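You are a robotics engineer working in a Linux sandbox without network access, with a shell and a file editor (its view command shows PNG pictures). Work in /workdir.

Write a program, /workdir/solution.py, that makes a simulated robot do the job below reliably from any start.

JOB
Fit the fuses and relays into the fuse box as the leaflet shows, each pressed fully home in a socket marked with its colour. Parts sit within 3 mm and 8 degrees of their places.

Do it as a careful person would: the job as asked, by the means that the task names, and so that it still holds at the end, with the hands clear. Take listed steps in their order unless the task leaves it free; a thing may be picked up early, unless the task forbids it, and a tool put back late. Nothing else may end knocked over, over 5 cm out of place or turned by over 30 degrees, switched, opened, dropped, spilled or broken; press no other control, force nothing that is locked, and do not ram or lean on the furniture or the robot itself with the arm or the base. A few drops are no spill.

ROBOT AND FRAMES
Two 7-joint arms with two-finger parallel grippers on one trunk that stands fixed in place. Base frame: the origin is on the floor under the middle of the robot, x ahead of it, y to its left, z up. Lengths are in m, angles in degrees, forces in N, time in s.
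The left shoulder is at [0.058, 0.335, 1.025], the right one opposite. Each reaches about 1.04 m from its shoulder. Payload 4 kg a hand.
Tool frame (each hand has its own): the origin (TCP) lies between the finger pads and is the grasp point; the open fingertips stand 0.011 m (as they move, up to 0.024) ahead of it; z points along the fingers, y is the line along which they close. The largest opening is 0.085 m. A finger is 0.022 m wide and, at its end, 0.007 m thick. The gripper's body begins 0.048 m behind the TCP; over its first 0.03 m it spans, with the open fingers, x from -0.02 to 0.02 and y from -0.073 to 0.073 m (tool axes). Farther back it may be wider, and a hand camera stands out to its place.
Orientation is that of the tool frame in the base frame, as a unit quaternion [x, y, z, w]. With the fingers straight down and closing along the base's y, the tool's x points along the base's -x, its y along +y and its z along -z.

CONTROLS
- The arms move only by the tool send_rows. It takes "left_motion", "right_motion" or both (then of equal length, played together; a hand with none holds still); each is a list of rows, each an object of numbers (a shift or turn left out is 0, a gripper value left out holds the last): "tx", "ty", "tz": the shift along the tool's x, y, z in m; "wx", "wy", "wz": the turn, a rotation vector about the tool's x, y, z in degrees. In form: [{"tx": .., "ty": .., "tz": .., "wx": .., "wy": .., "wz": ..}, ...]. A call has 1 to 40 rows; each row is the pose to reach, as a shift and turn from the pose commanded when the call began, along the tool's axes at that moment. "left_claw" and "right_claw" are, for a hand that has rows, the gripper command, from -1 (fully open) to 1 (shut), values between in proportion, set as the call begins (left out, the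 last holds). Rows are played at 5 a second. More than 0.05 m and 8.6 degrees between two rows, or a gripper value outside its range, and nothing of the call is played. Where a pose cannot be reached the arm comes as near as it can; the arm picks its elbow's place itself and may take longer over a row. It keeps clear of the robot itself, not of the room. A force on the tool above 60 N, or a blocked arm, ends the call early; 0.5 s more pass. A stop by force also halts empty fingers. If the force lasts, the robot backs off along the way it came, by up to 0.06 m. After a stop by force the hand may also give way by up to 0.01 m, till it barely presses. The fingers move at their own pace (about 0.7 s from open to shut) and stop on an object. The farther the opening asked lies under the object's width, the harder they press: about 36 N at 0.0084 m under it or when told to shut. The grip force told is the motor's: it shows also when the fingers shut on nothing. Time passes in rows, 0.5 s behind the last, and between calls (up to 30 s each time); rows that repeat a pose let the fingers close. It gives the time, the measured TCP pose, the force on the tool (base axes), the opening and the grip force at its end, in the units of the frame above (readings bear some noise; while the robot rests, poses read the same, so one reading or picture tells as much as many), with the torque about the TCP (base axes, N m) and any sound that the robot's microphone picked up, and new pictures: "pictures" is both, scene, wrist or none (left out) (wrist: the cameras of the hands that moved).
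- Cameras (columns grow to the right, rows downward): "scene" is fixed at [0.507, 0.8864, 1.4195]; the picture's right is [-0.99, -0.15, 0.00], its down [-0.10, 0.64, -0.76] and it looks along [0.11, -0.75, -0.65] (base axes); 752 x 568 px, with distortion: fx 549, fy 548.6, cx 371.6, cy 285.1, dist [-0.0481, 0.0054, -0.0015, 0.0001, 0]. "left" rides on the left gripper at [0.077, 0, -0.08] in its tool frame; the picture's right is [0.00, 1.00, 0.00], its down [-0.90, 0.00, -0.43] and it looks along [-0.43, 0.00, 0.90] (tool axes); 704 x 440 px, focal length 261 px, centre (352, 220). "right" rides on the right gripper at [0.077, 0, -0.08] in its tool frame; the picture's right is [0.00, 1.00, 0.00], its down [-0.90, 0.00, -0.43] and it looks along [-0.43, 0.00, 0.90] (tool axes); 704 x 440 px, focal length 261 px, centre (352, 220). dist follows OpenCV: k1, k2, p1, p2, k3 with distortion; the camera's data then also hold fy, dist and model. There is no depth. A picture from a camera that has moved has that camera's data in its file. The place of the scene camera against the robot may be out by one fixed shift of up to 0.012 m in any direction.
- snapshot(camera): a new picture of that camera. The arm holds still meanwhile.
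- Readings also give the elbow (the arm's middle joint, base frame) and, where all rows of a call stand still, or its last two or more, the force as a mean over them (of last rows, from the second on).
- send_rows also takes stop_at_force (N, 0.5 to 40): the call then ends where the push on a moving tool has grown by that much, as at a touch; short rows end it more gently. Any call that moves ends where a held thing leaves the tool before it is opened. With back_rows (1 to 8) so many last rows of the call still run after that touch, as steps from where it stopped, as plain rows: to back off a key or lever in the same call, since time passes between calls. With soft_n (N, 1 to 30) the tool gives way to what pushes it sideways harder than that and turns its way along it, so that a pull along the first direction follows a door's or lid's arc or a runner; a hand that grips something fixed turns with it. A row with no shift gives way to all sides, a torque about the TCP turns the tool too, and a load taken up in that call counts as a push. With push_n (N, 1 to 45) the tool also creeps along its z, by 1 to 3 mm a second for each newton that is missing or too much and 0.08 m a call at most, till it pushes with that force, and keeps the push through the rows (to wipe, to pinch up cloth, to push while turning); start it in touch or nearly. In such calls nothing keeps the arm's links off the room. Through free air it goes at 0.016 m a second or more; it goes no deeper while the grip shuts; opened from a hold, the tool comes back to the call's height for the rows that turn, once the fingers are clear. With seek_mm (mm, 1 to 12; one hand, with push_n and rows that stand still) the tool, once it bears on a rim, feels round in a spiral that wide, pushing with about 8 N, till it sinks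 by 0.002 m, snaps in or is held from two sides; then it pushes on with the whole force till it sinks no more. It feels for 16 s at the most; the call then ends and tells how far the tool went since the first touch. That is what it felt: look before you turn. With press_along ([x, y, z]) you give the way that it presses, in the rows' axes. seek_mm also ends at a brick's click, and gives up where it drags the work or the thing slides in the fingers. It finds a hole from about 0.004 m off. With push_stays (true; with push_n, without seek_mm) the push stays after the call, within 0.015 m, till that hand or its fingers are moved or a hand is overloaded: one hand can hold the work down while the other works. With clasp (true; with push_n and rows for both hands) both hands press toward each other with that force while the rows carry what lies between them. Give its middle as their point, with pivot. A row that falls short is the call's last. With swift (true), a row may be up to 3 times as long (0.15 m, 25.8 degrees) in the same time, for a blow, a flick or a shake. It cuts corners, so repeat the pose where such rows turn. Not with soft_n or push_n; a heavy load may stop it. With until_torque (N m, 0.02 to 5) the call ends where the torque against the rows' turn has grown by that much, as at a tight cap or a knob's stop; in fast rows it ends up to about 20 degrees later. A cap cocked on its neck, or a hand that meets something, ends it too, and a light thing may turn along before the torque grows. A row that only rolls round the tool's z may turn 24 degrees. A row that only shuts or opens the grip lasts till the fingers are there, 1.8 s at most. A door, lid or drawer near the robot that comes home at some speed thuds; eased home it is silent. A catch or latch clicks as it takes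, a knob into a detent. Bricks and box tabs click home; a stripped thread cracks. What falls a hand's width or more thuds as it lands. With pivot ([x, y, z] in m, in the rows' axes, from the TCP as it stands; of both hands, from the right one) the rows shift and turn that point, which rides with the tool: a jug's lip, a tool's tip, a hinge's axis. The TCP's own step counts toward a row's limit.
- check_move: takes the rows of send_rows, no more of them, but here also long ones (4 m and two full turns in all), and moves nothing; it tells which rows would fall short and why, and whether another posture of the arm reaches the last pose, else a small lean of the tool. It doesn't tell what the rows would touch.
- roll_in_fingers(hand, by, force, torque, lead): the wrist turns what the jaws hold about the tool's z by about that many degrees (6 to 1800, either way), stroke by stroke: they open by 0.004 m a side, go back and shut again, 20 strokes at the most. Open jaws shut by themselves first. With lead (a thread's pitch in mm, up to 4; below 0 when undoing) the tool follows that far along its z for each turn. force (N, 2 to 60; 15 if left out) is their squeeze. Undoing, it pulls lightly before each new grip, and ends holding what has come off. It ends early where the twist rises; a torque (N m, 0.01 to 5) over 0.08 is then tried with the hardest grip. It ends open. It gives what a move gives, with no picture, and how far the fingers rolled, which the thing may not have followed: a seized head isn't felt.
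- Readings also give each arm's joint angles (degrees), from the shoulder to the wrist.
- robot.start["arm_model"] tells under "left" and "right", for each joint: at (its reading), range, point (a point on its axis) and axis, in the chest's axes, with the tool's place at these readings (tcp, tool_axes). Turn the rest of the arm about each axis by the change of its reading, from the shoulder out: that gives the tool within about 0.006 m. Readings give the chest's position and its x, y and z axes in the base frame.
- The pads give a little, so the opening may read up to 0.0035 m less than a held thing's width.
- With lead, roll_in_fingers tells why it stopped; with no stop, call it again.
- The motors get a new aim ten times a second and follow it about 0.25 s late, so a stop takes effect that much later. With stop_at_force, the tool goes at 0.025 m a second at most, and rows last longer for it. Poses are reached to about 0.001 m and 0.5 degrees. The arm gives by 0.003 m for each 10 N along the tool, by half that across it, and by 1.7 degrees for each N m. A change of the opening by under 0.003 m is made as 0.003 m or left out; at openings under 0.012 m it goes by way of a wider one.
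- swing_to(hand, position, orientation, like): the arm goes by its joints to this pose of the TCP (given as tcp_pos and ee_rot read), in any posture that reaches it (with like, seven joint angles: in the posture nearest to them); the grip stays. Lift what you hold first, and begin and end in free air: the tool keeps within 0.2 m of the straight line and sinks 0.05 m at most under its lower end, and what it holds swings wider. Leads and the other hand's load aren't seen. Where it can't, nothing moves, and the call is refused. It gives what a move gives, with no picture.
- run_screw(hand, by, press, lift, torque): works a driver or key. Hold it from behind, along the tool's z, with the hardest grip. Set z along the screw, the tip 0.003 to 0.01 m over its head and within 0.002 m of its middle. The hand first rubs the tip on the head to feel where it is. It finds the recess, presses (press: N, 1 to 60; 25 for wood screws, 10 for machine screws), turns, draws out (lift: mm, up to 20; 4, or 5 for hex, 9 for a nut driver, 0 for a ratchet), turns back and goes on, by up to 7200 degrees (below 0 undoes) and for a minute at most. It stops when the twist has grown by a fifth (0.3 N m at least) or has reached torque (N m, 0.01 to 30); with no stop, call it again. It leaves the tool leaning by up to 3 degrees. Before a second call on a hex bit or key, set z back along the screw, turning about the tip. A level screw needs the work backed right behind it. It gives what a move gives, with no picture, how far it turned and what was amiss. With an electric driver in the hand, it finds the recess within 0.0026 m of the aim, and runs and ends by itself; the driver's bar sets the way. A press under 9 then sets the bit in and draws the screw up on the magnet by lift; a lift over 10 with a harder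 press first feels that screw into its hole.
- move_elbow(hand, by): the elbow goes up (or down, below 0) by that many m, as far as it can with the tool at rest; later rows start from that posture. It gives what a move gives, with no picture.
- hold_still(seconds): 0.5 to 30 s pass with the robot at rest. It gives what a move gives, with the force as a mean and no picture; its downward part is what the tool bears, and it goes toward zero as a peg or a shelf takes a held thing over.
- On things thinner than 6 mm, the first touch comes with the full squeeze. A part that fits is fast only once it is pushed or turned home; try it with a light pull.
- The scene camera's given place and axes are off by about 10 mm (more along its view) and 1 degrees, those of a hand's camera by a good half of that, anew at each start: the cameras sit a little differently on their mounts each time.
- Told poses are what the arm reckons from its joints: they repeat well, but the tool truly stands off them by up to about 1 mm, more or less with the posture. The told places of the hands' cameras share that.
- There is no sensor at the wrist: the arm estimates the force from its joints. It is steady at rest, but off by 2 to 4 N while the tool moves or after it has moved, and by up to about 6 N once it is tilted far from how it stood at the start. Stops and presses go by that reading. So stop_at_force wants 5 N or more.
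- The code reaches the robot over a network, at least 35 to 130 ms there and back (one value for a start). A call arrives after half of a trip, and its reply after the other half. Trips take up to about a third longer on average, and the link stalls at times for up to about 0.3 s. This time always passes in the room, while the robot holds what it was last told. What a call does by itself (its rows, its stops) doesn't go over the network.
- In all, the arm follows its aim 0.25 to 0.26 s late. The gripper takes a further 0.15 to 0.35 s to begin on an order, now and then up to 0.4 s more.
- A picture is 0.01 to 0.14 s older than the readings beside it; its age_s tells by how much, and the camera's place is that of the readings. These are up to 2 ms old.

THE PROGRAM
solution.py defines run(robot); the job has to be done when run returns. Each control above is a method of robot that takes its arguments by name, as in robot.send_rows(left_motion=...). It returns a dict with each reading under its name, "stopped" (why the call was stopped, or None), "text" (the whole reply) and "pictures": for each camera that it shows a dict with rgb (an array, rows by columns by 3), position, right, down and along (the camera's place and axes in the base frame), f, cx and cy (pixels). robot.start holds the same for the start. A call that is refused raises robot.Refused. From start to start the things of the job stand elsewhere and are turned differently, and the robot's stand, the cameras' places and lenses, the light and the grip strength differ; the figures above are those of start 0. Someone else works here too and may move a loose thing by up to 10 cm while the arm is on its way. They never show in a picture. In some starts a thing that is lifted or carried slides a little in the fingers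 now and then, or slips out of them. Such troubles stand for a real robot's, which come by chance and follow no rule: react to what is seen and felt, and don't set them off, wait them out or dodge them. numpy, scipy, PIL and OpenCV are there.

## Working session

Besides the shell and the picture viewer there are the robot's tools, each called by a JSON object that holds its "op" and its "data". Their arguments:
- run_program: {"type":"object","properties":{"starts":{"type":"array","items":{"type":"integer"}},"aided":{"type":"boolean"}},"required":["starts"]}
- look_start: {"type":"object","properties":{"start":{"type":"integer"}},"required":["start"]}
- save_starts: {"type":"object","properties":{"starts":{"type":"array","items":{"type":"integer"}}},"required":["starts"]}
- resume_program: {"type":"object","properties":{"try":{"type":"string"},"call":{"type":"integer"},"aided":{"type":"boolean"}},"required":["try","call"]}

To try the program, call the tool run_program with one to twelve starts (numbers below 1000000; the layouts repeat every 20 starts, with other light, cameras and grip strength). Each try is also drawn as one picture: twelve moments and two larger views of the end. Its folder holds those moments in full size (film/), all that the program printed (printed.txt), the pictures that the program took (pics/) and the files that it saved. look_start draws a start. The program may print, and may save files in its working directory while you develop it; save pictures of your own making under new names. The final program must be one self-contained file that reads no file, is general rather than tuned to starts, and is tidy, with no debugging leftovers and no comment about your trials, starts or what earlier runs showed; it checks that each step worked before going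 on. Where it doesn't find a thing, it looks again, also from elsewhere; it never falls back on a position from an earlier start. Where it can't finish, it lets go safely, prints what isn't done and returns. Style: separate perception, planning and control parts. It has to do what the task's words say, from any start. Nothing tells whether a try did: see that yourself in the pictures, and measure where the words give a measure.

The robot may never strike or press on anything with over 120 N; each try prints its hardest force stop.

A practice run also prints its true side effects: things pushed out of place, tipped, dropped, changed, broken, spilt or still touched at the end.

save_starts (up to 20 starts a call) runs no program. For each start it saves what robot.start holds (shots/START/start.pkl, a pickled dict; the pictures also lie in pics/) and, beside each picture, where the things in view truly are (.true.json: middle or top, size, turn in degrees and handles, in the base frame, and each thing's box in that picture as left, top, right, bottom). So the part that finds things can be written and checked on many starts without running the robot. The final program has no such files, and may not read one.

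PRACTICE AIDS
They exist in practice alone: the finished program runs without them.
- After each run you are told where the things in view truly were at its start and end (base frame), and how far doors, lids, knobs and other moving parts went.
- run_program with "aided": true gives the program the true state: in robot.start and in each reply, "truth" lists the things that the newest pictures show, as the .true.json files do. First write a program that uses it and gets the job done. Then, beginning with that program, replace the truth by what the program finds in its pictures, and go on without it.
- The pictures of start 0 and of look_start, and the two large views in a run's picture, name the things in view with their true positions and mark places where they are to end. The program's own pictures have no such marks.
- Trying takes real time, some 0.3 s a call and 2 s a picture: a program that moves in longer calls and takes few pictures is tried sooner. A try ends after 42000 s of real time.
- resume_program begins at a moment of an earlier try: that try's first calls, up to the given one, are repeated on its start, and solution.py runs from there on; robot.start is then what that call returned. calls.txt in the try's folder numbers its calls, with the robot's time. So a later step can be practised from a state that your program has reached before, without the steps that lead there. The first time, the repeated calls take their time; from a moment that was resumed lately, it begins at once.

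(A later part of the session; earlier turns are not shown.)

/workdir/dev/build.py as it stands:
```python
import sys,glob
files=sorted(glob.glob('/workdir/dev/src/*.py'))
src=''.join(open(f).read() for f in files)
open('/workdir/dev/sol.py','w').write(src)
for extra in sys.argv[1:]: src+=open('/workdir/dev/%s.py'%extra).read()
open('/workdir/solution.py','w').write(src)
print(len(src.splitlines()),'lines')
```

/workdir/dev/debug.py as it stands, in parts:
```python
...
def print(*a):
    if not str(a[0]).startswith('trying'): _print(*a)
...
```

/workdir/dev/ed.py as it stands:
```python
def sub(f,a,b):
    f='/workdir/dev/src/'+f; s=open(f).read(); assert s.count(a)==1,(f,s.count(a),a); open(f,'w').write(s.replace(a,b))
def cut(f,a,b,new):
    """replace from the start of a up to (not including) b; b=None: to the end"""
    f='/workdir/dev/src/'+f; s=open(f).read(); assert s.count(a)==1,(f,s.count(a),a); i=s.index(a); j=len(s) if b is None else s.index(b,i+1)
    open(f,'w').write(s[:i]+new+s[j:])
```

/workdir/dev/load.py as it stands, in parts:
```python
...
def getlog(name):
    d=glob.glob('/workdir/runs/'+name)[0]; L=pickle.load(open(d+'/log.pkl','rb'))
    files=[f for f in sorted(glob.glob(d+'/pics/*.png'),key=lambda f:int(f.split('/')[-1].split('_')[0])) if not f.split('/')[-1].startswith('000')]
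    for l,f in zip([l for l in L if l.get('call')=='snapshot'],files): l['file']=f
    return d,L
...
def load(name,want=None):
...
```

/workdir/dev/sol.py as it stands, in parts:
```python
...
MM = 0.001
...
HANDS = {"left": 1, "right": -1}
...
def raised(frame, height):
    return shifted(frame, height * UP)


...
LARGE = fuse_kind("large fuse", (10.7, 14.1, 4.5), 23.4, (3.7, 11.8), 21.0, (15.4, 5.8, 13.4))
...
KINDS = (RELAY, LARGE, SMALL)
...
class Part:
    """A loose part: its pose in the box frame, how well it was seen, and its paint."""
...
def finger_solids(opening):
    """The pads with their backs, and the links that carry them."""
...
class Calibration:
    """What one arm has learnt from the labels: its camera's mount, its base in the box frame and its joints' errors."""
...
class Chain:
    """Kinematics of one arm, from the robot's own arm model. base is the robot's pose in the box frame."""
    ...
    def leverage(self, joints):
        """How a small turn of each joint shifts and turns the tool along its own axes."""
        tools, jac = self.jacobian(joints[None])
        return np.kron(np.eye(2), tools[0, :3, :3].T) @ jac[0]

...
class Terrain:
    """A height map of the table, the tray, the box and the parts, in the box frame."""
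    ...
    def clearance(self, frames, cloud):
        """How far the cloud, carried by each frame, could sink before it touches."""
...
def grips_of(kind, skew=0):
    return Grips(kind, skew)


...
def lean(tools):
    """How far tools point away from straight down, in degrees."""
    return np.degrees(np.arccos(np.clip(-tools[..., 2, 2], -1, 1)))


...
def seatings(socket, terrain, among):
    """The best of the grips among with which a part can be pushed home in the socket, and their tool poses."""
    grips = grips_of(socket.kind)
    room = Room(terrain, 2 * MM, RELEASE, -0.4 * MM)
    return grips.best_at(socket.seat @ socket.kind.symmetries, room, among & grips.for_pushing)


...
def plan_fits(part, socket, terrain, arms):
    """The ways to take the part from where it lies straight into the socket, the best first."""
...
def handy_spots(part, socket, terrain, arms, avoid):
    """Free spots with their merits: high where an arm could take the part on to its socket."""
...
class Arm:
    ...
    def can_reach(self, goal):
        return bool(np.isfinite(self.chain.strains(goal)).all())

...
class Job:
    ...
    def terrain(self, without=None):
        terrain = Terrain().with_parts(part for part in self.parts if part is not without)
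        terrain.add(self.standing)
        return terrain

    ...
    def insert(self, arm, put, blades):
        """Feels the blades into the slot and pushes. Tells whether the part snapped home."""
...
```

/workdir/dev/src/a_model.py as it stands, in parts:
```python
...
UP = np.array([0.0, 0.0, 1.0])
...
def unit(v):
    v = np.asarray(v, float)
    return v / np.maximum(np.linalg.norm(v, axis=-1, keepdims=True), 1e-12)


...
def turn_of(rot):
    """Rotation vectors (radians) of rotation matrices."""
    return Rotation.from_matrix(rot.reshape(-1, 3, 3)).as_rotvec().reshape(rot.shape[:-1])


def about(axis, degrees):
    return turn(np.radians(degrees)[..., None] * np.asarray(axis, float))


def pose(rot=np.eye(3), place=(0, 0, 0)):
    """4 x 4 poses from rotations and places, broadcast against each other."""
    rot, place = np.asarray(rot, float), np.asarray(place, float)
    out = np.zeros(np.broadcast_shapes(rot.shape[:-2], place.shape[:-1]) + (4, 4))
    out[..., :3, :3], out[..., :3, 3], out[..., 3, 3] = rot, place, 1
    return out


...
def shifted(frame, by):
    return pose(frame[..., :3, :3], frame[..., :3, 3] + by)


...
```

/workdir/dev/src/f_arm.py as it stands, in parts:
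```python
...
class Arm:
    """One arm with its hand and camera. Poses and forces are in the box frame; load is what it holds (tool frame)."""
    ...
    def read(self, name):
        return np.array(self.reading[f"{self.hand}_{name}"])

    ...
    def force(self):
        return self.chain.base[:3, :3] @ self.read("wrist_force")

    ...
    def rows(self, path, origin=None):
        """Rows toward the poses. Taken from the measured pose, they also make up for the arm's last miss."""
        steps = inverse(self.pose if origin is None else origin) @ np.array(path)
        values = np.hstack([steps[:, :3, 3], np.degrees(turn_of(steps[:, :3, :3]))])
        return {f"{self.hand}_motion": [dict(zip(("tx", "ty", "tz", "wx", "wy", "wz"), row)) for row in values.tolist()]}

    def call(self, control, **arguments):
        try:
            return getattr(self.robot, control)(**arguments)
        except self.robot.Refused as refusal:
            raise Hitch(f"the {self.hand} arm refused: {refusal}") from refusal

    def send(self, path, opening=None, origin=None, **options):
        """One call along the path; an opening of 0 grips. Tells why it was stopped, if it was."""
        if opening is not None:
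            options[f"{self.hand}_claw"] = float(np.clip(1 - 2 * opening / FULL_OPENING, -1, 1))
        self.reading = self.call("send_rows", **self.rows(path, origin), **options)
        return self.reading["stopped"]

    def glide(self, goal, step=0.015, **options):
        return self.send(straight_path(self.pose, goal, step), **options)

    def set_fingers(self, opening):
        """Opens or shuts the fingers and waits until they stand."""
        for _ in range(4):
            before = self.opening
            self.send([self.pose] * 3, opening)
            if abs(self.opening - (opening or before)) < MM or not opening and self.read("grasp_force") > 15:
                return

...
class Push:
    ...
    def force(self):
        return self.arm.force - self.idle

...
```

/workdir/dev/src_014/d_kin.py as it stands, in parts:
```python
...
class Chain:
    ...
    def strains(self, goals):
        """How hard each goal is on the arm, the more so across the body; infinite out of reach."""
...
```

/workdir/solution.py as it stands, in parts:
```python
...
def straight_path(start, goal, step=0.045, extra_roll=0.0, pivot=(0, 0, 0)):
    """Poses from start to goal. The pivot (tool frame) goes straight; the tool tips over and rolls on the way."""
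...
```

View /tmp/m.png

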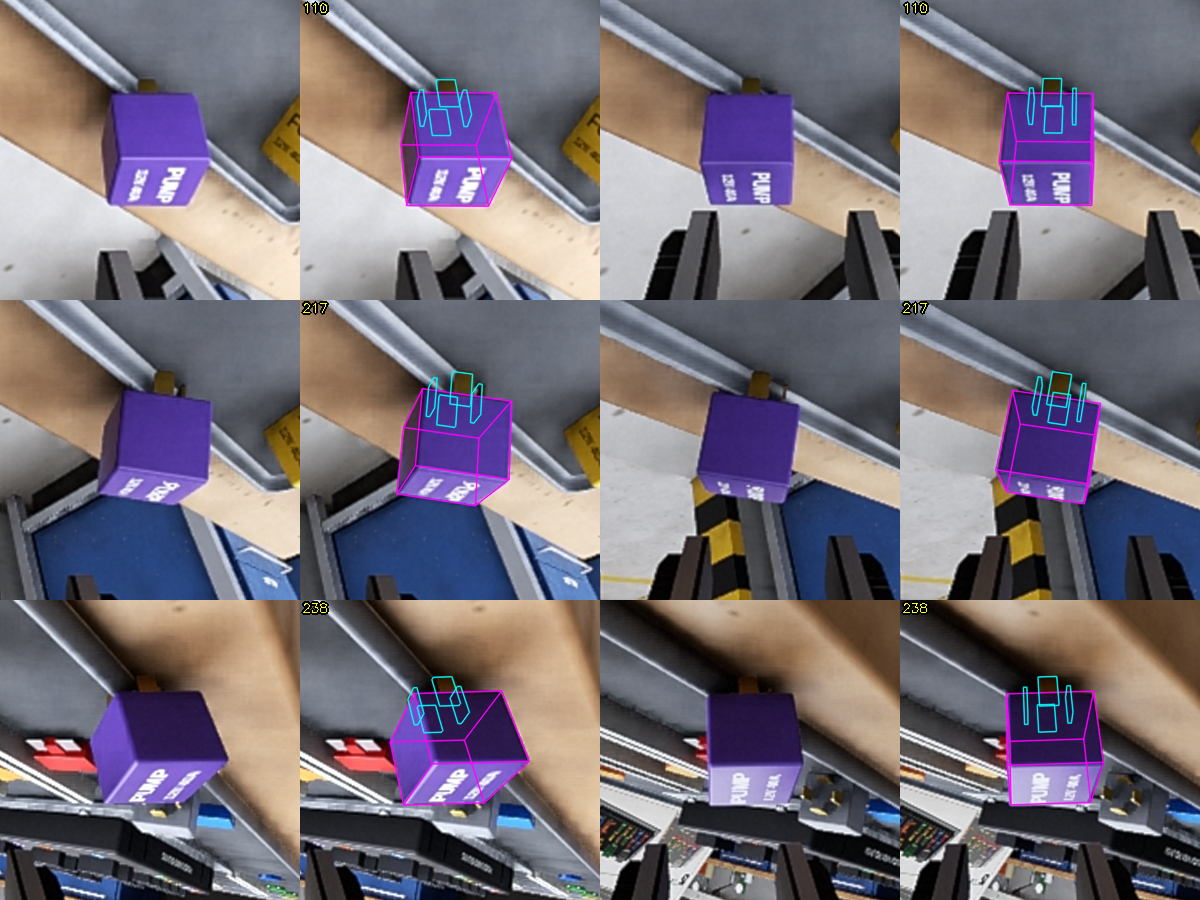

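```bash
cd /workdir && export OMP_NUM_THREADS=1; cat > /tmp/a.py <<'E'
import sys; sys.path.insert(0,'/workdir/dev')
from load import *
KN={k.name:k for k in KINDS}
d,L=getlog('018_start108'); job,_=load('018_start108',want=[])
P=[l for l in L if l.get('tag')=='parts'][-1]; print(P['n'])
job.parts=[Part(KN[n],f,q,p,c) for n,f,q,p,c in P['parts'] if n!='large fuse' or c=='blue']
for s in job.sockets[:7]: s.filled=True
part=[p for p in job.parts if p.kind is LARGE][0]; first=part.frame
part.frame=[l for l in L if l.get('tag')=='hover' and l['n']>640][0]['frame']; print(part.frame[:3,3]*1e3,part.frame[:3,0])
s=job.sockets[7]; T=job.terrain(part)
grips=grips_of(LARGE); grip,puts=seatings(s,T,grips.drops<0.5*MM)
for a in job.arms:
    st=a.chain.strains(puts); st2=a.chain.strains(raised(puts,0.06))
    print(a.hand,[(int(lean(p)),int(np.degrees(np.arctan2(p[1,2],p[0,2]))),round(float(x),2),round(float(y),2)) for p,x,y in zip(puts,st,st2)])
pl=plan_fits(part,s,T,job.arms); print(len(pl),[(p.arm.hand,round(p.merit,2),p.arm.can_reach(raised(p.pick,.06)),p.arm.can_reach(raised(p.put,.06))) for p in pl[:5]])
spots,m=handy_spots(part,s,T,job.arms,[]); o=np.argsort(-m)[:12]
for i in o: print(spots[i,:3,3]*1e3,spots[i,:3,0].round(1),'%.2f'%m[i])
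E
python3 /tmp/a.py; cat dev/src/d_kin.py
```

```text
471
[ 99.8 320.2 -34.5] [1. 0. 0.]
left [(29, 90, 1.35, inf), (36, 90, inf, inf), (42, 90, inf, inf), (48, 90, inf, inf)]
right [(29, 90, 0.21, 0.25), (36, 90, 0.18, 0.2), (42, 90, 0.16, 0.17), (48, 90, 0.17, 0.17)]
1 [('left', np.float64(0.21), True, False)]
[100.  320.  -34.5] [1. 0. 0.] -0.96
[115.  320.  -34.5] [1. 0. 0.] -0.98
[115.  320.  -34.5] [0.9 0.5 0. ] -0.98
[100.  340.  -34.5] [1. 0. 0.] -0.99
[115.  320.  -34.5] [0.5 0.9 0. ] -0.99
[115.  340.  -34.5] [1. 0. 0.] -0.99
[115.  340.  -34.5] [0.9 0.5 0. ] -1.00
[130.  320.  -34.5] [1. 0. 0.] -1.00
[130.  320.  -34.5] [0.5 0.9 0. ] -1.00
[115.  340.  -34.5] [0.5 0.9 0. ] -1.01
[130.  320.  -34.5] [0.9 0.5 0. ] -1.01
[130.  340.  -34.5] [1. 0. 0.] -1.01


# ======================================================================================
# Planning: reach, clearance, grasps
# ======================================================================================

class Chain:
    """Kinematics of one arm, from the robot's own arm model. base is the robot's pose in the box frame."""

    SEEDS = np.radians([[0, 40, swivel, 75, 0, 55, roll] for swivel in (-25, 20) for roll in (-110, 0, 120)])

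    def __init__(self, start, hand, base):
        self.base, self.side = base, HANDS[hand]
        model = start["arm_model"][hand]
        chest = pose(np.array(start["chest axes"]).T, start["chest position"])
        self.zero = np.radians(model["at"])
        self.low, self.high = np.radians(model["range"]).T + np.radians([[7], [-7]])
        self.low[3] += np.radians(8)
        self.points = apply(chest, np.array(model["point"]))
        self.axes = unit(np.array(model["axis"]) @ chest[:3, :3].T)
        self.tool = chest @ pose(turn(turn_of(np.array(model["tool_axes"]).T)), model["tcp"])
        self.cross = np.cross(np.eye(3), self.axes[:, None])

    def forward(self, joints):
        """Tool poses, joint places and joint axes for rows of joint angles."""
        count = len(joints)
        angles = (joints - self.zero)[..., None, None]
        steps = np.eye(3) + np.sin(angles) * self.cross + (1 - np.cos(angles)) * (self.cross @ self.cross)
        rot, shift = np.tile(self.base[:3, :3], (count, 1, 1)), self.base[:3, 3]
        points, axes = np.empty((count, 7, 3)), np.empty((count, 7, 3))
        for i in range(7):
            points[:, i], axes[:, i] = rot @ self.points[i] + shift, rot @ self.axes[i]
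            rot = rot @ steps[:, i]
            shift = points[:, i] - rot @ self.points[i]
        return pose(rot, shift) @ self.tool, points, axes

    def jacobian(self, joints):
        tools, points, axes = self.forward(joints)
        return tools, np.concatenate([np.cross(axes, tools[:, None, :3, 3] - points), axes], 2).transpose(0, 2, 1)

    def leverage(self, joints):
        """How a small turn of each joint shifts and turns the tool along its own axes."""
        tools, jac = self.jacobian(joints[None])
        return np.kron(np.eye(2), tools[0, :3, :3].T) @ jac[0]

    def bend(self, joints):
        """Each joint's angle as a share of its range, from -1 to 1."""
        return (2 * joints - self.low - self.high) / (self.high - self.low)

    def strain(self, joints):
        """How awkward postures are: joints near their ends, the elbow swung aside, the wrist straight or bent back."""
        back = np.clip(1 - joints[..., 5] / 0.45, 0, 1) + (joints[..., 4] / 2.4) ** 4
        return (self.bend(joints) ** 4).sum(-1) + 0.3 * joints[..., 2] ** 2 + 0.4 * back

    def swivel(self, joints):
        """How far the elbow has swung away from its highest place, in degrees."""
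        shoulder, elbow, wrist = self.forward(joints[None])[1][0, [1, 3, 5]]
        normal, upright = (unit(np.cross(wrist - shoulder, way)) for way in (elbow - shoulder, UP))
        return np.degrees(np.arccos(np.clip(normal @ upright, -1, 1)))

    def solve(self, goals, joints, rounds=30, easing=0.15):
        """Damped least squares from the given joints; returns the joints and what is left of the error.

        With easing the joints also keep away from their ends.
        """
        scale = np.array([1, 1, 1, 0.3, 0.3, 0.3])
        for left in range(rounds, -1, -1):
            tools, jac = self.jacobian(joints)
            miss = scale * np.concatenate([goals[:, :3, 3] - tools[:, :3, 3],
                                           turn_of(goals[:, :3, :3] @ tools[:, :3, :3].transpose(0, 2, 1))], 1)
            size = np.linalg.norm(miss, axis=1)
            if not left:
                return joints, size
            jac, bend = jac * scale[:, None], self.bend(joints) * bool(easing)
            free = (jac * np.clip(1 - bend ** 6, 0.02, 1)[:, None]).transpose(0, 2, 1)
            ease = -easing * (left > 4) * (bend ** 3 + bend * [0, 0, 2, 0, 0.2, 0, 0])
            miss = miss * np.minimum(1, 0.12 / (size + 1e-9))[:, None] - (jac @ ease[..., None])[..., 0]
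            step = (free @ np.linalg.solve(jac @ free + 1e-4 * np.eye(6), miss[..., None]))[..., 0] + ease
            step *= np.minimum(1, 0.5 / (np.abs(step).max(1, keepdims=True) + 1e-9))
            joints = np.clip(joints + step, self.low, self.high)

    def within_reach(self, goals):
        """A quick test: whether the wrist would stand neither too near to the shoulder nor too far from it."""
        wrists = apply(goals, apply(inverse(self.tool), self.points[5:6]))[:, 0]
        distance = np.linalg.norm(wrists - apply(self.base, self.points[1:2]), axis=1)
        return (distance > 0.25) & (distance < 0.725)

    def postures(self, goals):
        """The easiest posture for each goal and its cost, which is infinite out of reach."""
        seeds = len(self.SEEDS)
        joints, miss = self.solve(np.repeat(goals, seeds, 0), np.tile(self.SEEDS, (len(goals), 1)))
        cost = np.where(miss < MM, self.strain(joints), np.inf).reshape(-1, seeds)
        best = cost.argmin(1)
        return joints.reshape(-1, seeds, 7)[np.arange(len(goals)), best], cost.min(1)

    def strains(self, goals):
        """How hard each goal is on the arm, the more so across the body; infinite out of reach."""
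        goals = goals.reshape(-1, 4, 4)
        costs, near = np.full(len(goals), np.inf), self.within_reach(goals)
        if near.any():
            costs[near] = self.postures(goals[near])[1]
        across = np.maximum(-self.side * apply(inverse(self.base), goals[:, :3, 3])[:, 1], 0)
        return costs + (across / 0.27) ** 4

    def follow(self, paths, joints):
        """For each path the postures along it, with the joints moving as little as they can, and the largest miss."""
        rows = np.arange(max(map(len, paths)))
        joints, steps = np.tile(joints, (len(paths), 1)), []
        for goals in np.stack([path[np.minimum(rows, len(path) - 1)] for path in paths], 1):
            steps.append(self.solve(goals, joints, rounds=3, easing=0.0))
            joints = steps[-1][0]
        trails, misses = (np.stack(each, 1) for each in zip(*steps))
        return [trail[:len(path)] for trail, path in zip(trails, paths)], misses.max(1)

    def sweeps(self, joints, goal):
        """The tool's paths to the goal if all joints turned evenly, one for each way the wrist can be bent there."""
        best = self.postures(goal[None])[0][0]
        mirrored = (best * [1, 1, 1, 1, 1, -1, 1] + np.pi * np.array([1, 1, 1, 1, 2, 1, 2])) % (2 * np.pi) - np.pi
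        paths = []
        for end in self.solve(np.array([goal, goal]), np.clip([best, mirrored], self.low, self.high), 12, 0.05)[0]:
            tools = self.forward(np.linspace(joints, end, 100))[0]
            turns = np.linalg.norm(turn_of(tools[1:, :3, :3] @ tools[:-1, :3, :3].transpose(0, 2, 1)), axis=1)
            rows = np.cumsum(np.maximum(np.linalg.norm(np.diff(tools[:, :3, 3], axis=0), axis=1) / 0.04, turns / 0.13))
            shares = np.interp(eased(int(rows[-1]) + 2) * rows[-1], np.r_[0, rows], np.linspace(0, 1, 100))
            path = self.forward(joints + shares[:, None] * (end - joints))[0]
            if gap_between(path[-1], goal)[0] < MM and gap_between(path[-1], goal)[1] < 0.3:
                paths.append(np.concatenate([path[:-1], goal[None]]))
        return paths

    def spheres(self, joints):
        """Middles and radii of spheres that enclose the arm and its hand, for rows of joint angles."""
        tools, points, _ = self.forward(joints)
        share = np.linspace(0, 1, 6)[:, None]
        limbs = [points[:, None, a] * (1 - share) + points[:, None, b] * share for a, b in ((1, 3), (3, 5))]
        hand = MM * np.array([[0, 0, 5, 30], [0, 38, -15, 28], [0, -38, -15, 28], [0, 40, -60, 36], [0, -40, -60, 36],
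                              [72, 0, -98, 30], [-30, 0, -100, 36], [0, 0, -110, 42], [50, 22, -150, 38],
                              [50, -22, -150, 38], [0, 0, -160, 45], [0, 0, -210, 50], [0, 0, -260, 55]])
        return np.concatenate(limbs + [apply(tools, hand[:, :3])], 1), np.r_[np.full(12, 0.06), hand[:, 3]]


def arms_apart(chain, joints, other_chain, other_joints):
    """The gap between one arm in each of several postures and the other arm."""
    (mine, my_radii), (theirs, their_radii) = chain.spheres(joints), other_chain.spheres(other_joints[None])
    apart = np.linalg.norm(mine[:, :, None] - theirs[:, None], axis=-1) - my_radii[:, None] - their_radii
    return apart.min((1, 2))


def eased(count):
    """Shares of a way for count rows, with a slow end."""
    steps = np.r_[np.ones(max(count - 2, 0)), [0.7, 0.3][-min(count, 2):]]
    return np.cumsum(steps) / steps.sum()


def straight_path(start, goal, step=0.045, extra_roll=0.0, pivot=(0, 0, 0)):
    """Poses from start to goal. The pivot (tool frame) goes straight; the tool tips over and rolls on the way."""
    z0, z1 = start[:3, 2], goal[:3, 2]
    tip = unit(np.cross(z0, z1)) * np.arctan2(np.linalg.norm(np.cross(z0, z1)), z0 @ z1)
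    roll = turn_of((turn(tip) @ start[:3, :3]).T @ goal[:3, :3])[2] + extra_roll
    begin, end = apply(np.array([start, goal]), np.array([pivot], float))[:, 0]
    angle = np.hypot(np.linalg.norm(tip), roll)
    rows = max((np.linalg.norm(end - begin) + angle * np.linalg.norm(pivot)) / step, np.degrees(angle) / 8.2)
    share = eased(int(np.ceil(rows)) + 1)[:, None]
    rot = turn(share * tip) @ start[:3, :3] @ turn(share * roll * UP)
    return pose(rot, begin + share * (end - begin) - rot @ pivot)


def looking_at(target, axes, distance):
    """The tool pose with the given axes whose camera looks at target from that distance."""
    camera = axes @ CAMERA_IN_TOOL[:3, :3]
    return pose(axes, target - camera[..., 2] * distance - axes @ CAMERA_IN_TOOL[:3, 3])


@lru_cache(maxsize=64)
def hand_cloud(opening_mm):
    """A few points on the hand's surface, in the tool frame."""
    pads, links = finger_solids(opening_mm * MM)
    return np.vstack([skin(pads, 12 * MM), skin(links + HAND_BODY, 25 * MM)])


class Terrain:
    """A height map of the table, the tray, the box and the parts, in the box frame."""

    ORIGIN, SIZE = np.array([-0.35, -0.85]), (750, 1700)

    def __init__(self, heights=None):
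        if heights is None:
            xs = self.ORIGIN[0] + MM * np.arange(self.SIZE[0], dtype=np.float32)
            leaflet = np.clip((xs - TRAY.high[0]) * 1.7, 0, 0.27)
            self.heights = np.repeat((TABLE_Z + leaflet)[:, None], self.SIZE[1], 1).astype(np.float32)
            self.add([TRAY, PLATE, HOUSING, *RIMS, *RAILS, *FITTINGS, *box_blocks(leaflet_sockets())])
        else:
            self.heights = heights

    def cells(self, points):
        index = np.int32((points[..., :2] - self.ORIGIN) / MM + 0.5)
        return np.clip(index[..., 0], 0, self.SIZE[0] - 1), np.clip(index[..., 1], 0, self.SIZE[1] - 1)

    def add(self, blocks, frame=np.eye(4)):
        for block in blocks:
            corners = apply(frame, block.corners)
            outline = cv2.convexHull(np.stack(self.cells(corners)[::-1], 1))
            left, top, width, height = cv2.boundingRect(outline)
            mask = cv2.fillConvexPoly(np.zeros((height, width), np.uint8), outline - [left, top], 1) > 0
            patch = self.heights[top:top + height, left:left + width]
            patch[mask] = np.maximum(patch[mask], corners[:, 2].max())

    def with_parts(self, parts):
        terrain = Terrain(self.heights.copy())
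        for part in parts:
            terrain.add([part.kind.body, part.kind.plug], part.frame)
        return terrain

    def widened(self, by):
        return Terrain(cv2.dilate(self.heights, np.ones((2 * round(by / MM) + 1,) * 2, np.uint8)))

    def under(self, points):
        return self.heights[self.cells(points)]

    def clearance(self, frames, cloud):
        """How far the cloud, carried by each frame, could sink before it touches."""
        gaps = []
        for some in np.array_split(frames, len(frames) * len(cloud) // 200000 + 1):
            points = apply(some, cloud)
            gaps.append((points[..., 2] - self.under(points)).min(-1))
        return np.concatenate(gaps)


def arched(path, terrain, cloud, margin=0.025):
    """The path raised clear of the terrain, leaving its first pose and reaching its last one vertically."""
    need = np.maximum(margin - terrain.clearance(path, cloud), 0)
    order = np.arange(len(path))
    lift = np.maximum(need[None] - 0.012 * np.maximum(np.abs(order - order[:, None]) - 1, 0), 0).max(1)
    poses = [path[0]]
    for target in [*shifted(path, lift[:, None] * UP), path[-1]]:
        distance, angle = gap_between(poses[-1], target)
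        if distance > 0.048:
            pieces = int(distance / 0.04) + 1
            way = (target - poses[-1])[:3, 3]
            poses += [shifted(poses[-1], way * k / pieces) for k in range(1, pieces)]
        if distance > 0.1 * MM or angle > 0.02:
            poses.append(target)
    return np.array(poses[1:] + [path[-1]])


def routes(chain, joints, start, goals, terrain, cloud):
    """Ways from start to the first goal from which the arm can go on to the others, each with the arm's postures.

    The tool may have to roll the long way round or go by a stop, so that no joint meets its end.
    """
    def feasible(ways):
        paths = [arched(np.concatenate([start[None], way]), terrain, cloud) for way in ways]
        trails, misses = chain.follow([np.concatenate([path, goals]) for path in paths], joints)
        for path, trail, miss in zip(paths, trails, misses):
            limbs = chain.spheres(trail)[0][:, :12]
            if miss < 0.004 and (limbs[..., 2] - terrain.under(limbs)).min() > 0.075:
                off_table = np.maximum(min(start[0, 3], goals[0, 0, 3], TRAY.low[0]) - path[:, 0, 3].min(), 0)
                yield chain.strain(trail[-1]) + len(path) / 50 + 10 * off_table, path, trail

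    def rolling(a, b):
        return sorted((straight_path(a, b, extra_roll=roll) for roll in (0, 2 * np.pi, -2 * np.pi)), key=len)[:2]

    found = sorted(feasible(rolling(start, goals[0]) + chain.sweeps(joints, goals[0])), key=lambda route: route[0])
    fair = chain.postures(goals[-1:])[1][0] + 1.2
    yield from (route[1:] for route in found if route[0] < fair)
    middle = (start[:3, 3] + goals[0][:3, 3]) / 2
    place = [min(middle[0], -0.02), middle[1], max(middle[2], 0.08)]
    stops = [pose(tool_axes(heading, tilt), place) for heading, tilt in ((0, 10), (70, 35), (-70, 35))]
    detours = [np.concatenate(legs) for stop in stops
               for legs in itertools.product(rolling(start, stop)[:1] + chain.sweeps(joints, stop), rolling(stop, goals[0]))]
    others = [route for route in found if route[0] >= fair] + list(feasible(detours))
    yield from (route[1:] for route in sorted(others, key=lambda route: route[0]))
```

```bash
cd /workdir && export OMP_NUM_THREADS=1; for a in "108 203 217" "112 257 268" "112 324 333" "115 343 354"; do set -- $a; echo == $1; python3 dev/show.py 018_start$1 $2 $3 | grep -v "^   # [lsn]" | sed -E 's/F \[[^]]*\]//' | cut -c1-230; done; for s in 101 105 107 108 110 111 112 115 118 119; do python3 dev/evs.py 018_start$s | grep -o SWING | wc -l; done | xargs
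```

```text
== 108
203 send_ r 4 t 259.5 [ 735.9 -198.4  813.5]  w 28.1 q [  44   70   36   56   17   59 -100] {}  
204 check right 32 right hand would fall short: row 23 (row 23: joint 4 at its end (1 is at the shoulder); short by 0.01 m and 249.0 degrees; another posture of the arm reaches the last pose)
205 check right 35 right hand would fall short: row 25 (row 25: joint 4 at its end (1 is at the shoulder); short by 0.01 m and 253.0 degrees; another posture of the arm reaches the last pose)
206 check right 36 right hand would fall short: row 27 (row 27: joint 4 at its end (1 is at the shoulder); short by 0.007 m and 233.0 degrees; another posture of the arm reaches the last pose)
207 check right 39 right hand would fall short: row 31 (row 31: joint 4 at its end (1 is at the shoulder); short by 0.006 m and 255.0 degrees; another posture of the arm reaches the last pose)
208 check right 39 right hand would fall short: row 31 (row 31: joint 4 at its end (1 is at the shoulder); short by 0.006 m and 255.0 degrees; another posture of the arm reaches the last pose)
209 move_ r 0 t 261.4 [ 736.1 -198.3  813.3]  w 28.1 q [  38   68   20   56   34   63 -108] {'hand': 'right', 'by': 0.3}  
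210 check right 32 right hand would fall short: row 23 (row 23: joint 4 at its end (1 is at the shoulder); short by 0.01 m and 249.0 degrees; another posture of the arm reaches the last pose)
211 check right 35 right hand would fall short: row 25 (row 25: joint 4 at its end (1 is at the shoulder); short by 0.01 m and 255.0 degrees; another posture of the arm reaches the last pose)
212 check right 39 right hand would fall short: row 31 (row 31: joint 4 at its end (1 is at the shoulder); short by 0.006 m and 255.0 degrees; another posture of the arm reaches the last pose)
213 check right 39 right hand would fall short: row 31 (row 31: joint 4 at its end (1 is at the shoulder); short by 0.006 m and 255.0 degrees; another posture of the arm reaches the last pose)
214 check right 36 right hand would fall short: row 27 (row 27: joint 4 at its end (1 is at the shoulder); short by 0.007 m and 233.0 degrees; another posture of the arm reaches the last pose)
215 check right 7 every row is in reach
216 send_ r 7 t 264.1 [ 627.5 -198.1  962.9]  w 28.1 q [  47   45   21   77   36   68 -109] {}  
   # hitch {'why': 'the right arm refused: it found no way there; nothing moved'}
== 112
257 send_ r 8 t 359.0 [ 649.5 -272.6  776.5]  w 35.3 q [ 17  51  -1 118 -42 -40  11] {'stop_at_force': 10}  
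258 send_ r 3 t 360.6 [ 649.  -274.3  776.5]  w 28.0 q [ 18  51  -1 118 -42 -40  11] {'right_claw': 1.0}  
259 send_ r 3 t 361.9 [ 649.  -272.9  780.6]  w 28.0 q [ 18  50  -1 118 -42 -39  11] {}  
260 send_ r 4 t 363.3 [ 649.  -273.   821.1]  w 28.0 q [ 19  44   2 119 -46 -34  16] {}  
261 check right 31 right hand would fall short: row 26, 27, 28, 29, 30, 31 (row 26: joint 7 at its end (1 is at the shoulder); short by 0.001 m and 32.0 degrees; another posture of the arm reaches the last pose)
262 check right 28 right hand would fall short: row 23, 24, 25, 26, 27, 28 (row 23: joint 7 at its end (1 is at the shoulder); short by 0.002 m and 32.0 degrees; another posture of the arm reaches the last pose)
263 check right 32 right hand would fall short: row 27, 28, 29, 30, 31, 32 (row 27: joint 7 at its end (1 is at the shoulder); short by 0.001 m and 30.0 degrees; another posture of the arm reaches the last pose)
264 check right 34 right hand would fall short: row 29, 30, 31, 32, 33, 34 (row 29: joint 7 at its end (1 is at the shoulder); short by 0.001 m and 30.0 degrees; another posture of the arm reaches the last pose)
265 check right 38 right hand would fall short: row 34, 35, 36, 37, 38 (row 34: joint 7 at its end (1 is at the shoulder); short by 0.001 m and 35.0 degrees; another posture of the arm reaches the last pose)
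266 check right 6 every row is in reach
267 send_ r 6 t 366.3 [ 629.2 -273.3  962.5]  w 28.0 q [ 35  24  22 118 -84 -16  56] {}  
   # hitch {'why': 'the right arm refused: it found no way there; nothing moved'}
== 112
324 send_ r 3 t 444.9 [ 608.5 -331.3  768.1]  w 28.0 q [  28   65   11   73   37   69 -133] {}  
325 send_ r 4 t 446.3 [ 608.1 -331.6  808.5]  w 28.0 q [  28   61   11   73   36   71 -131] {}  
326 check right 36 right hand would fall short: row 23 (row 23: joint 4 at its end (1 is at the shoulder); short by 0.013 m and 265.0 degrees; another posture of the arm reaches the last pose)
327 check right 39 right hand would fall short: row 26 (row 26: joint 4 at its end (1 is at the shoulder); short by 0.013 m and 277.0 degrees; another posture of the arm reaches the last pose)
328 check right 20 right hand would fall short: row 14 (row 14: joint 4 at its end (1 is at the shoulder); short by 0.016 m and 284.0 degrees; another posture of the arm reaches the last pose)
329 check right 21 right hand would fall short: row 15 (row 15: joint 4 at its end (1 is at the shoulder); short by 0.016 m and 284.0 degrees; another posture of the arm reaches the last pose)
330 check right 20 right hand would fall short: row 14 (row 14: joint 4 at its end (1 is at the shoulder); short by 0.018 m and 246.0 degrees; another posture of the arm reaches the last pose)
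331 check right 6 every row is in reach
332 send_ r 6 t 449.3 [ 608.2 -330.6  963.3]  w 28.0 q [  28   48   11   68   36   85 -120] {}  
   # hitch {'why': 'the right arm refused: it found no way there; nothing moved'}
== 115
343 check right 31 right hand would fall short: row 26, 27, 28, 29, 30, 31 (row 26: joint 7 at its end (1 is at the shoulder); short by 0.001 m and 48.0 degrees; another posture of the arm reaches the last pose)
344 check right 32 right hand would fall short: row 27, 28, 29, 30, 31, 32 (row 27: joint 7 at its end (1 is at the shoulder); short by 0.001 m and 48.0 degrees; another posture of the arm reaches the last pose)
345 check right 32 right hand would fall short: row 27, 28, 29, 30, 31, 32 (row 27: joint 7 at its end (1 is at the shoulder); short by 0.002 m and 48.0 degrees; another posture of the arm reaches the last pose)
346 move_ r 0 t 453.0 [ 645.1 -289.2  813.2]  w 28.1 q [-25  73 -30  47 -13  86 119] {'hand': 'right', 'by': 0.3}  
347 check right 28 right hand would fall short: row 23, 24, 25, 26, 27, 28 (row 23: joint 7 at its end (1 is at the shoulder); short by 0.002 m and 50.0 degrees; another posture of the arm reaches the last pose)
348 check right 30 right hand would fall short: row 25, 26, 27, 28, 29, 30 (row 25: joint 7 at its end (1 is at the shoulder); short by 0.002 m and 49.0 degrees; another posture of the arm reaches the last pose)
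349 check right 31 right hand would fall short: row 26, 27, 28, 29, 30, 31 (row 26: joint 7 at its end (1 is at the shoulder); short by 0.001 m and 48.0 degrees; another posture of the arm reaches the last pose)
350 check right 32 right hand would fall short: row 27, 28, 29, 30, 31, 32 (row 27: joint 7 at its end (1 is at the shoulder); short by 0.001 m and 48.0 degrees; another posture of the arm reaches the last pose)
351 check right 32 right hand would fall short: row 27, 28, 29, 30, 31, 32 (row 27: joint 7 at its end (1 is at the shoulder); short by 0.002 m and 48.0 degrees; another posture of the arm reaches the last pose)
352 check right 6 every row is in reach
353 send_ r 6 t 455.5 [ 627.7 -288.1  963.3]  w 28.1 q [-27  61 -33  48 -16  95 111] {}  
   # hitch {'why': 'the right arm refused: it found no way there; nothing moved'}
4 4 0 6 7 2 12 6 5 4
```

```bash
cd /workdir && export OMP_NUM_THREADS=1; cat > /tmp/e.py <<'E'
import sys; sys.path.insert(0,'/workdir/dev')
from ed import *
sub('f_arm.py','''        values = np.hstack([steps[:, :3, 3], np.degrees(turn_of(steps[:, :3, :3]))])
''','''        values = np.hstack([steps[:, :3, 3], np.degrees(unwound(turn_of(steps[:, :3, :3])))])
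''')
sub('a_model.py','''def about(axis, degrees):''','''def unwound(turns):
    """Rotation vectors along a path, carried on past half a turn where they would flip."""
    turns = turns.copy()
    for last, this in zip(turns, turns[1:]):
        this[:] = min((this, this - 2 * np.pi * unit(this)), key=lambda twin: np.linalg.norm(twin - last))
    return turns


def about(axis, degrees):''')
E
python3 /tmp/e.py; python3 dev/build.py debug; cat >> solution.py <<'E'

def _exp(robot):
    arm = Arm(robot, 'left', pose())
    def show(t):
        print(t, 'p', ((arm.pose-p0)[:3,3]*1e3).round(1), 'F', arm.force.round(1), 'w %.1f' % (arm.opening*1e3), str(arm.reading['stopped'])[:90])
    p0 = arm.pose
    arm.send([arm.pose] * 3, 0.0); show('replay')
    rng = np.random.default_rng(0); bad = 0
    for i in range(60):
        arm.set_fingers(0.0268)
        arm.glide(raised(arm.pose, 0.004)); arm.glide(raised(p0, 0.004))
        d = np.r_[rng.uniform(-1, 1, 2) * 0.4 * (i > 2), -0.8] * MM
        arm.glide(shifted(p0, d), 5 * MM, stop_at_force=10)
        if arm.send([arm.pose] * 3, 0.0) or i < 2: show('trial %d' % i); bad += 1
        if bad > 8: break
    arm.set_fingers(0.0268); arm.glide(raised(arm.pose, 0.04))
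    for roll in (200, 260):
        path = straight_path(arm.pose, arm.pose @ pose(about(UP, roll - 360)), extra_roll=2 * np.pi)
        print(roll, len(path), arm.call('check_move', **arm.rows(path))['text'][:200], arm.read('joint angles'))
_run = _exp
E
```

```text
2380 lines
```

{"op": "resume_program", "data": {"try": "018_start101", "call": 864}}

```text
start 101: the program ran to its end; ended at 1569 s after 305 calls; force stops 1, the hardest at 527 N; side effects: none; picture: runs/019_start101/film.png
truly, at the start (base frame, m): ten amp fuse middle [0.643, 0.338, 0.748], turned -1.0 degrees; fifteen amp fuse middle [0.703, 0.265, 0.748], turned -45.0 degrees; five amp fuse middle [0.778, 0.343, 0.748], turned 11.0 degrees; twenty amp fuse middle [0.702, 0.215, 0.748], turned -170.0 degrees; thirty amp fuse middle [0.571, 0.126, 0.748], turned -65.0 degrees; fifteen amp fuse middle [0.685, 0.31, 0.748], turned -177.0 degrees; ten amp fuse middle [0.584, 0.337, 0.748], turned 13.0 degrees; thirty amp fuse middle [0.57, 0.085, 0.748], turned 142.0 degrees; five amp fuse middle [0.691, 0.146, 0.748], turned 71.0 degrees; twenty amp fuse middle [0.625, 0.191, 0.748], turned 106.0 degrees; large forty amp fuse middle [0.526, -0.067, 0.755], turned 0.0 degrees; large sixty amp fuse middle [0.638, -0.42, 0.749], turned 145.0 degrees; large fifty amp fuse middle [0.793, -0.2, 0.749], turned 34.0 degrees; large forty amp fuse middle [0.653, -0.36, 0.749], turned -37.0 degrees; horn relay middle [0.556, -0.244, 0.759], turned -3.0 degrees; fan relay middle [0.722, -0.327, 0.759], turned -111.0 degrees
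truly, at the end (base frame, m): ten amp fuse middle [0.684, 0.044, 0.794], turned 90.0 degrees; fifteen amp fuse middle [0.685, 0.07, 0.794], turned 90.0 degrees; five amp fuse middle [0.685, -0.008, 0.794], turned 90.0 degrees; twenty amp fuse middle [0.685, -0.034, 0.794], turned 90.0 degrees; thirty amp fuse middle [0.685, 0.018, 0.794], turned 90.0 degrees; fifteen amp fuse middle [0.576, 0.27, 0.748], turned 104.0 degrees; ten amp fuse middle [0.585, 0.337, 0.748], turned 13.0 degrees; thirty amp fuse middle [0.638, -0.034, 0.794], turned 90.0 degrees; five amp fuse middle [0.639, 0.018, 0.794], turned 90.0 degrees; twenty amp fuse middle [0.639, -0.008, 0.794], turned 90.0 degrees; large forty amp fuse middle [0.691, -0.116, 0.802], turned 90.0 degrees; large sixty amp fuse middle [0.64, -0.116, 0.801], turned -90.0 degrees; large fifty amp fuse middle [0.691, -0.086, 0.801], turned -90.0 degrees; large forty amp fuse middle [0.641, -0.086, 0.801], turned -90.0 degrees; horn relay middle [0.742, 0.06, 0.805], turned -180.0 degrees; fan relay middle [0.742, 0.0, 0.804], turned 179.0 degrees
replay p [-34.5  29.2 154.6] F [ 2.4  5.6 -0.1] w 24.0 stopped in row 1 (left hand): the force on the tool passed its limit at 527 N (the reading
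trial 0 p [ 0.1 -0.5  0.2] F [-1.   1.8  2.3] w 19.1 None
trial 1 p [-0.1  0.   0.1] F [-2.6  1.8  4.6] w 19.1 None
trial 22 p [-0.7 -0.3  0. ] F [-0.5  0.7  2.4] w 0.0 stopped in row 3 (left hand): the held thing left the tool; the commanded pose is now the 
200 26 every row is in reach [  52.    58.6   15.7   98.4   57.1   57.  -148.4]
260 33 every row is in reach [  52.    58.6   15.7   98.4   57.1   57.  -148.4]
calls 305 cpu 2 wall 636 hitches 0
```

```bash
cd /workdir && export OMP_NUM_THREADS=1; cat > dev/floor.py <<'E'
import sys; sys.path.insert(0,'/workdir/dev')
from load import *
T=Terrain()
for pat in sys.argv[1:]:
 for d in sorted(glob.glob('/workdir/runs/'+pat)):
  L=pickle.load(open(d+'/log.pkl','rb')); out={'left':[],'right':[]}; lay=[]
  cal={}; ch={h:Chain(L[0]['reply'],h,np.eye(4)) for h in HANDS}; calls=[]
  def tool(l,h):
      r=l['reply']; return cal[h].tool(pose(Rotation.from_quat(r[h+'_ee_rot']).as_matrix(),r[h+'_tcp_pos']),ch[h].leverage(np.radians(r[h+'_joint angles'])))
  for l in L:
    if l.get('tag')=='learn': c=cal[l['hand']]=Calibration(l['guessed']); c.state=l['state']
    if l.get('tag')=='plan': h=l['hand']; what=l['what']
    if l.get('call')=='send_rows': calls.append(l)
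    if l.get('tag') in('lowered','laid') and what!='drag':
        a,b=calls[-2:]; t=tool(b,h); w=b['reply'][h+'_opening']
        c=T.clearance(t[None],np.vstack([p.corners for p in finger_solids(w)[0]]))[0]*1e3
        df=b['reply'][h+'_wrist_force'][2]-a['reply'][h+'_wrist_force'][2]
        if c<2.5: out[h].append('%s%.1f/%.0f'%('L' if l['tag']=='laid' else '',c,df))
  print(d[-8:],'L:',' '.join(out['left'])[:260]); print('         R:',' '.join(out['right'])[:200])
E
python3 dev/floor.py '018*'
```

```text
start101 L: 0.7/3 0.7/4 L0.4/-0 0.6/0 0.8/3 0.5/-2 0.8/4 0.5/3 0.5/2 L0.6/2 0.6/1 0.6/1 L0.9/-1 0.7/4 0.6/1 L1.0/0 0.5/3 0.8/-0 L0.8/2 0.5/3 0.6/1 1.0/2
         R: 0.6/1 2.0/0 L1.7/1 0.5/3 0.6/-1 0.7/1 0.2/1 1.4/3 1.3/2 L0.8/2 1.0/2 2.2/1 L1.8/-0 0.8/3
start105 L: 1.3/4 L1.7/-1 1.4/2 L1.0/2 0.7/-1 1.7/5 0.7/2 0.9/3 L0.7/-1 0.7/1 0.9/-0 L0.7/1 1.0/3 1.1/2 L0.8/0 0.7/4 1.4/2 0.8/4 L1.0/0 0.8/1 L0.9/-2 0.6/3 0.8/0 L0.9/-2 0.9/1 0.7/5 L1.0/1 0.5/3 1.2/3 L1.1/2 0.6/4 1.0/4 L0.9/4 0.6/4
         R: 1.1/1 L1.3/1 1.1/1 0.6/3 0.8/-1 1.0/-0 L0.8/2 1.1/6 0.9/2 1.5/-0 L2.0/1 1.2/4 1.8/-0
start107 L: 1.4/1 L1.4/3
         R: 
start108 L: 0.9/1 L1.0/1 0.7/3 0.9/2 L0.9/0 1.1/-1 0.8/1 1.0/2 1.0/1 L1.1/2 -0.0/2 L1.0/1 0.8/1 L0.9/-0 0.9/1 L0.9/1 1.2/2 L0.9/1 0.8/3 L0.9/2 0.8/2 L0.9/2 0.8/1 L0.9/-0 0.9/1 L1.0/2 0.7/0 L1.0/3 0.9/3 L1.2/2 0.7/2 L0.8/0 0.9/0 L0.7/2 0.9/0 L1.0/3 1.0/2 L0.9/0 0.9/1 L0.9/
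         R: 0.2/-0 0.6/0 L1.2/-1 0.6/2 L0.8/0 0.6/2 0.3/2 0.7/1 0.8/2
start110 L: 1.0/2 L1.4/-0 0.6/1 0.5/3 0.6/1 L0.6/1 0.7/2 0.9/2 L0.9/2 0.7/2 0.9/2 0.6/3 L1.0/-1 1.0/1 2.4/-0 0.7/2 1.0/0 0.9/1 L0.8/-0 0.9/4 0.7/2 L1.0/1 0.8/4 0.7/-0 L0.7/2 0.8/2 0.9/2
         R: 0.7/1 0.8/-1 0.9/0 1.0/1 L1.2/3 0.4/-0 0.6/2 0.5/-2 0.7/1 0.8/-0 L0.8/3 0.9/2
start111 L: 1.0/3 0.3/1 0.7/-0 L1.1/2 1.0/1 L1.1/1 0.7/2 1.6/2 0.9/2 L0.8/2 0.8/1 1.5/3 0.9/0 L0.8/0 0.8/3 0.8/2 L0.9/-1 0.7/4 0.9/3 L1.1/1 0.8/1 1.0/2 L0.9/1 1.2/1 0.9/1 L0.9/2 0.6/3 1.3/1 L0.9/3 1.1/3
         R: 1.3/1 L1.3/3 0.6/0 0.5/1 0.4/0 L0.9/-0 0.5/2 0.6/2 L0.6/-0 0.9/1 0.5/1 0.8/0 L0.6/0 0.5/-0
start112 L: 1.2/4 L1.4/1 0.7/1 0.8/2 0.6/4 L0.9/2 1.4/2 0.7/2 0.5/3 1.4/4 1.3/0 0.9/0 L0.9/2 -0.1/-0 0.5/3 0.7/-1 L1.0/2 0.8/2 0.7/3 1.0/1 L0.9/0 0.9/-0 0.9/1 L1.0/-0 1.4/0
         R: 1.0/-0 L1.0/-0 1.2/2 0.9/1 L1.0/-0 0.9/3 0.6/0 L2.4/1 2.3/-0 L2.0/2 1.1/2 0.9/-0 L0.9/-1 0.6/2 L1.3/-0 0.7/3 0.7/0 L1.0/2 1.0/3 1.4/-1
start115 L: 0.9/0 L1.1/2 0.9/2 0.7/0 0.8/2 1.1/2 L1.0/1 1.0/2 1.0/3 0.7/2 L0.7/2 0.9/3 0.7/1 L0.8/-0 1.0/3 0.8/3 L0.8/-0 0.7/2 1.0/1 0.8/2 0.8/1 L0.8/3 0.9/2
         R: 0.7/0 L1.0/1 1.0/0 0.7/1 0.5/2 1.0/1 1.5/1 0.8/-0 L0.7/-1 0.9/1 2.1/-0 L1.0/1 1.1/-0
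start118 L: 0.7/3 1.0/2 0.7/0 0.8/4 L1.0/2 0.8/2 1.1/4 1.0/-0 0.9/-1 L1.1/0 0.8/3 0.7/-0 L0.8/2 0.9/2 0.9/1 L0.8/-1 0.9/2 0.9/1 L0.8/1 0.7/3 1.0/1 L0.8/-1 0.7/2
         R: 0.5/1 0.7/1 0.4/2 L1.6/2 1.1/1 0.8/3 L0.8/2 0.7/2 0.6/4 L0.8/-1 0.8/2 0.7/-0 L0.8/1 0.9/2
start119 L: 0.8/4 L1.2/-1 1.0/2 L1.4/-0 0.8/2 1.2/3 0.9/4 L0.9/1 0.9/2 1.2/1 1.1/2 L0.9/-1 1.1/0 L1.0/2 0.8/2 1.0/2 L0.9/0 1.1/1 1.0/1 L0.8/1 1.1/2 0.9/4 L0.6/5 0.8/3
         R: 0.5/2 0.9/3 0.8/2 0.5/-0 L0.8/-1 0.8/1 0.9/0 L0.7/1 0.9/4 0.6/4 0.4/-0 0.6/0 1.0/2 1.0/1
```

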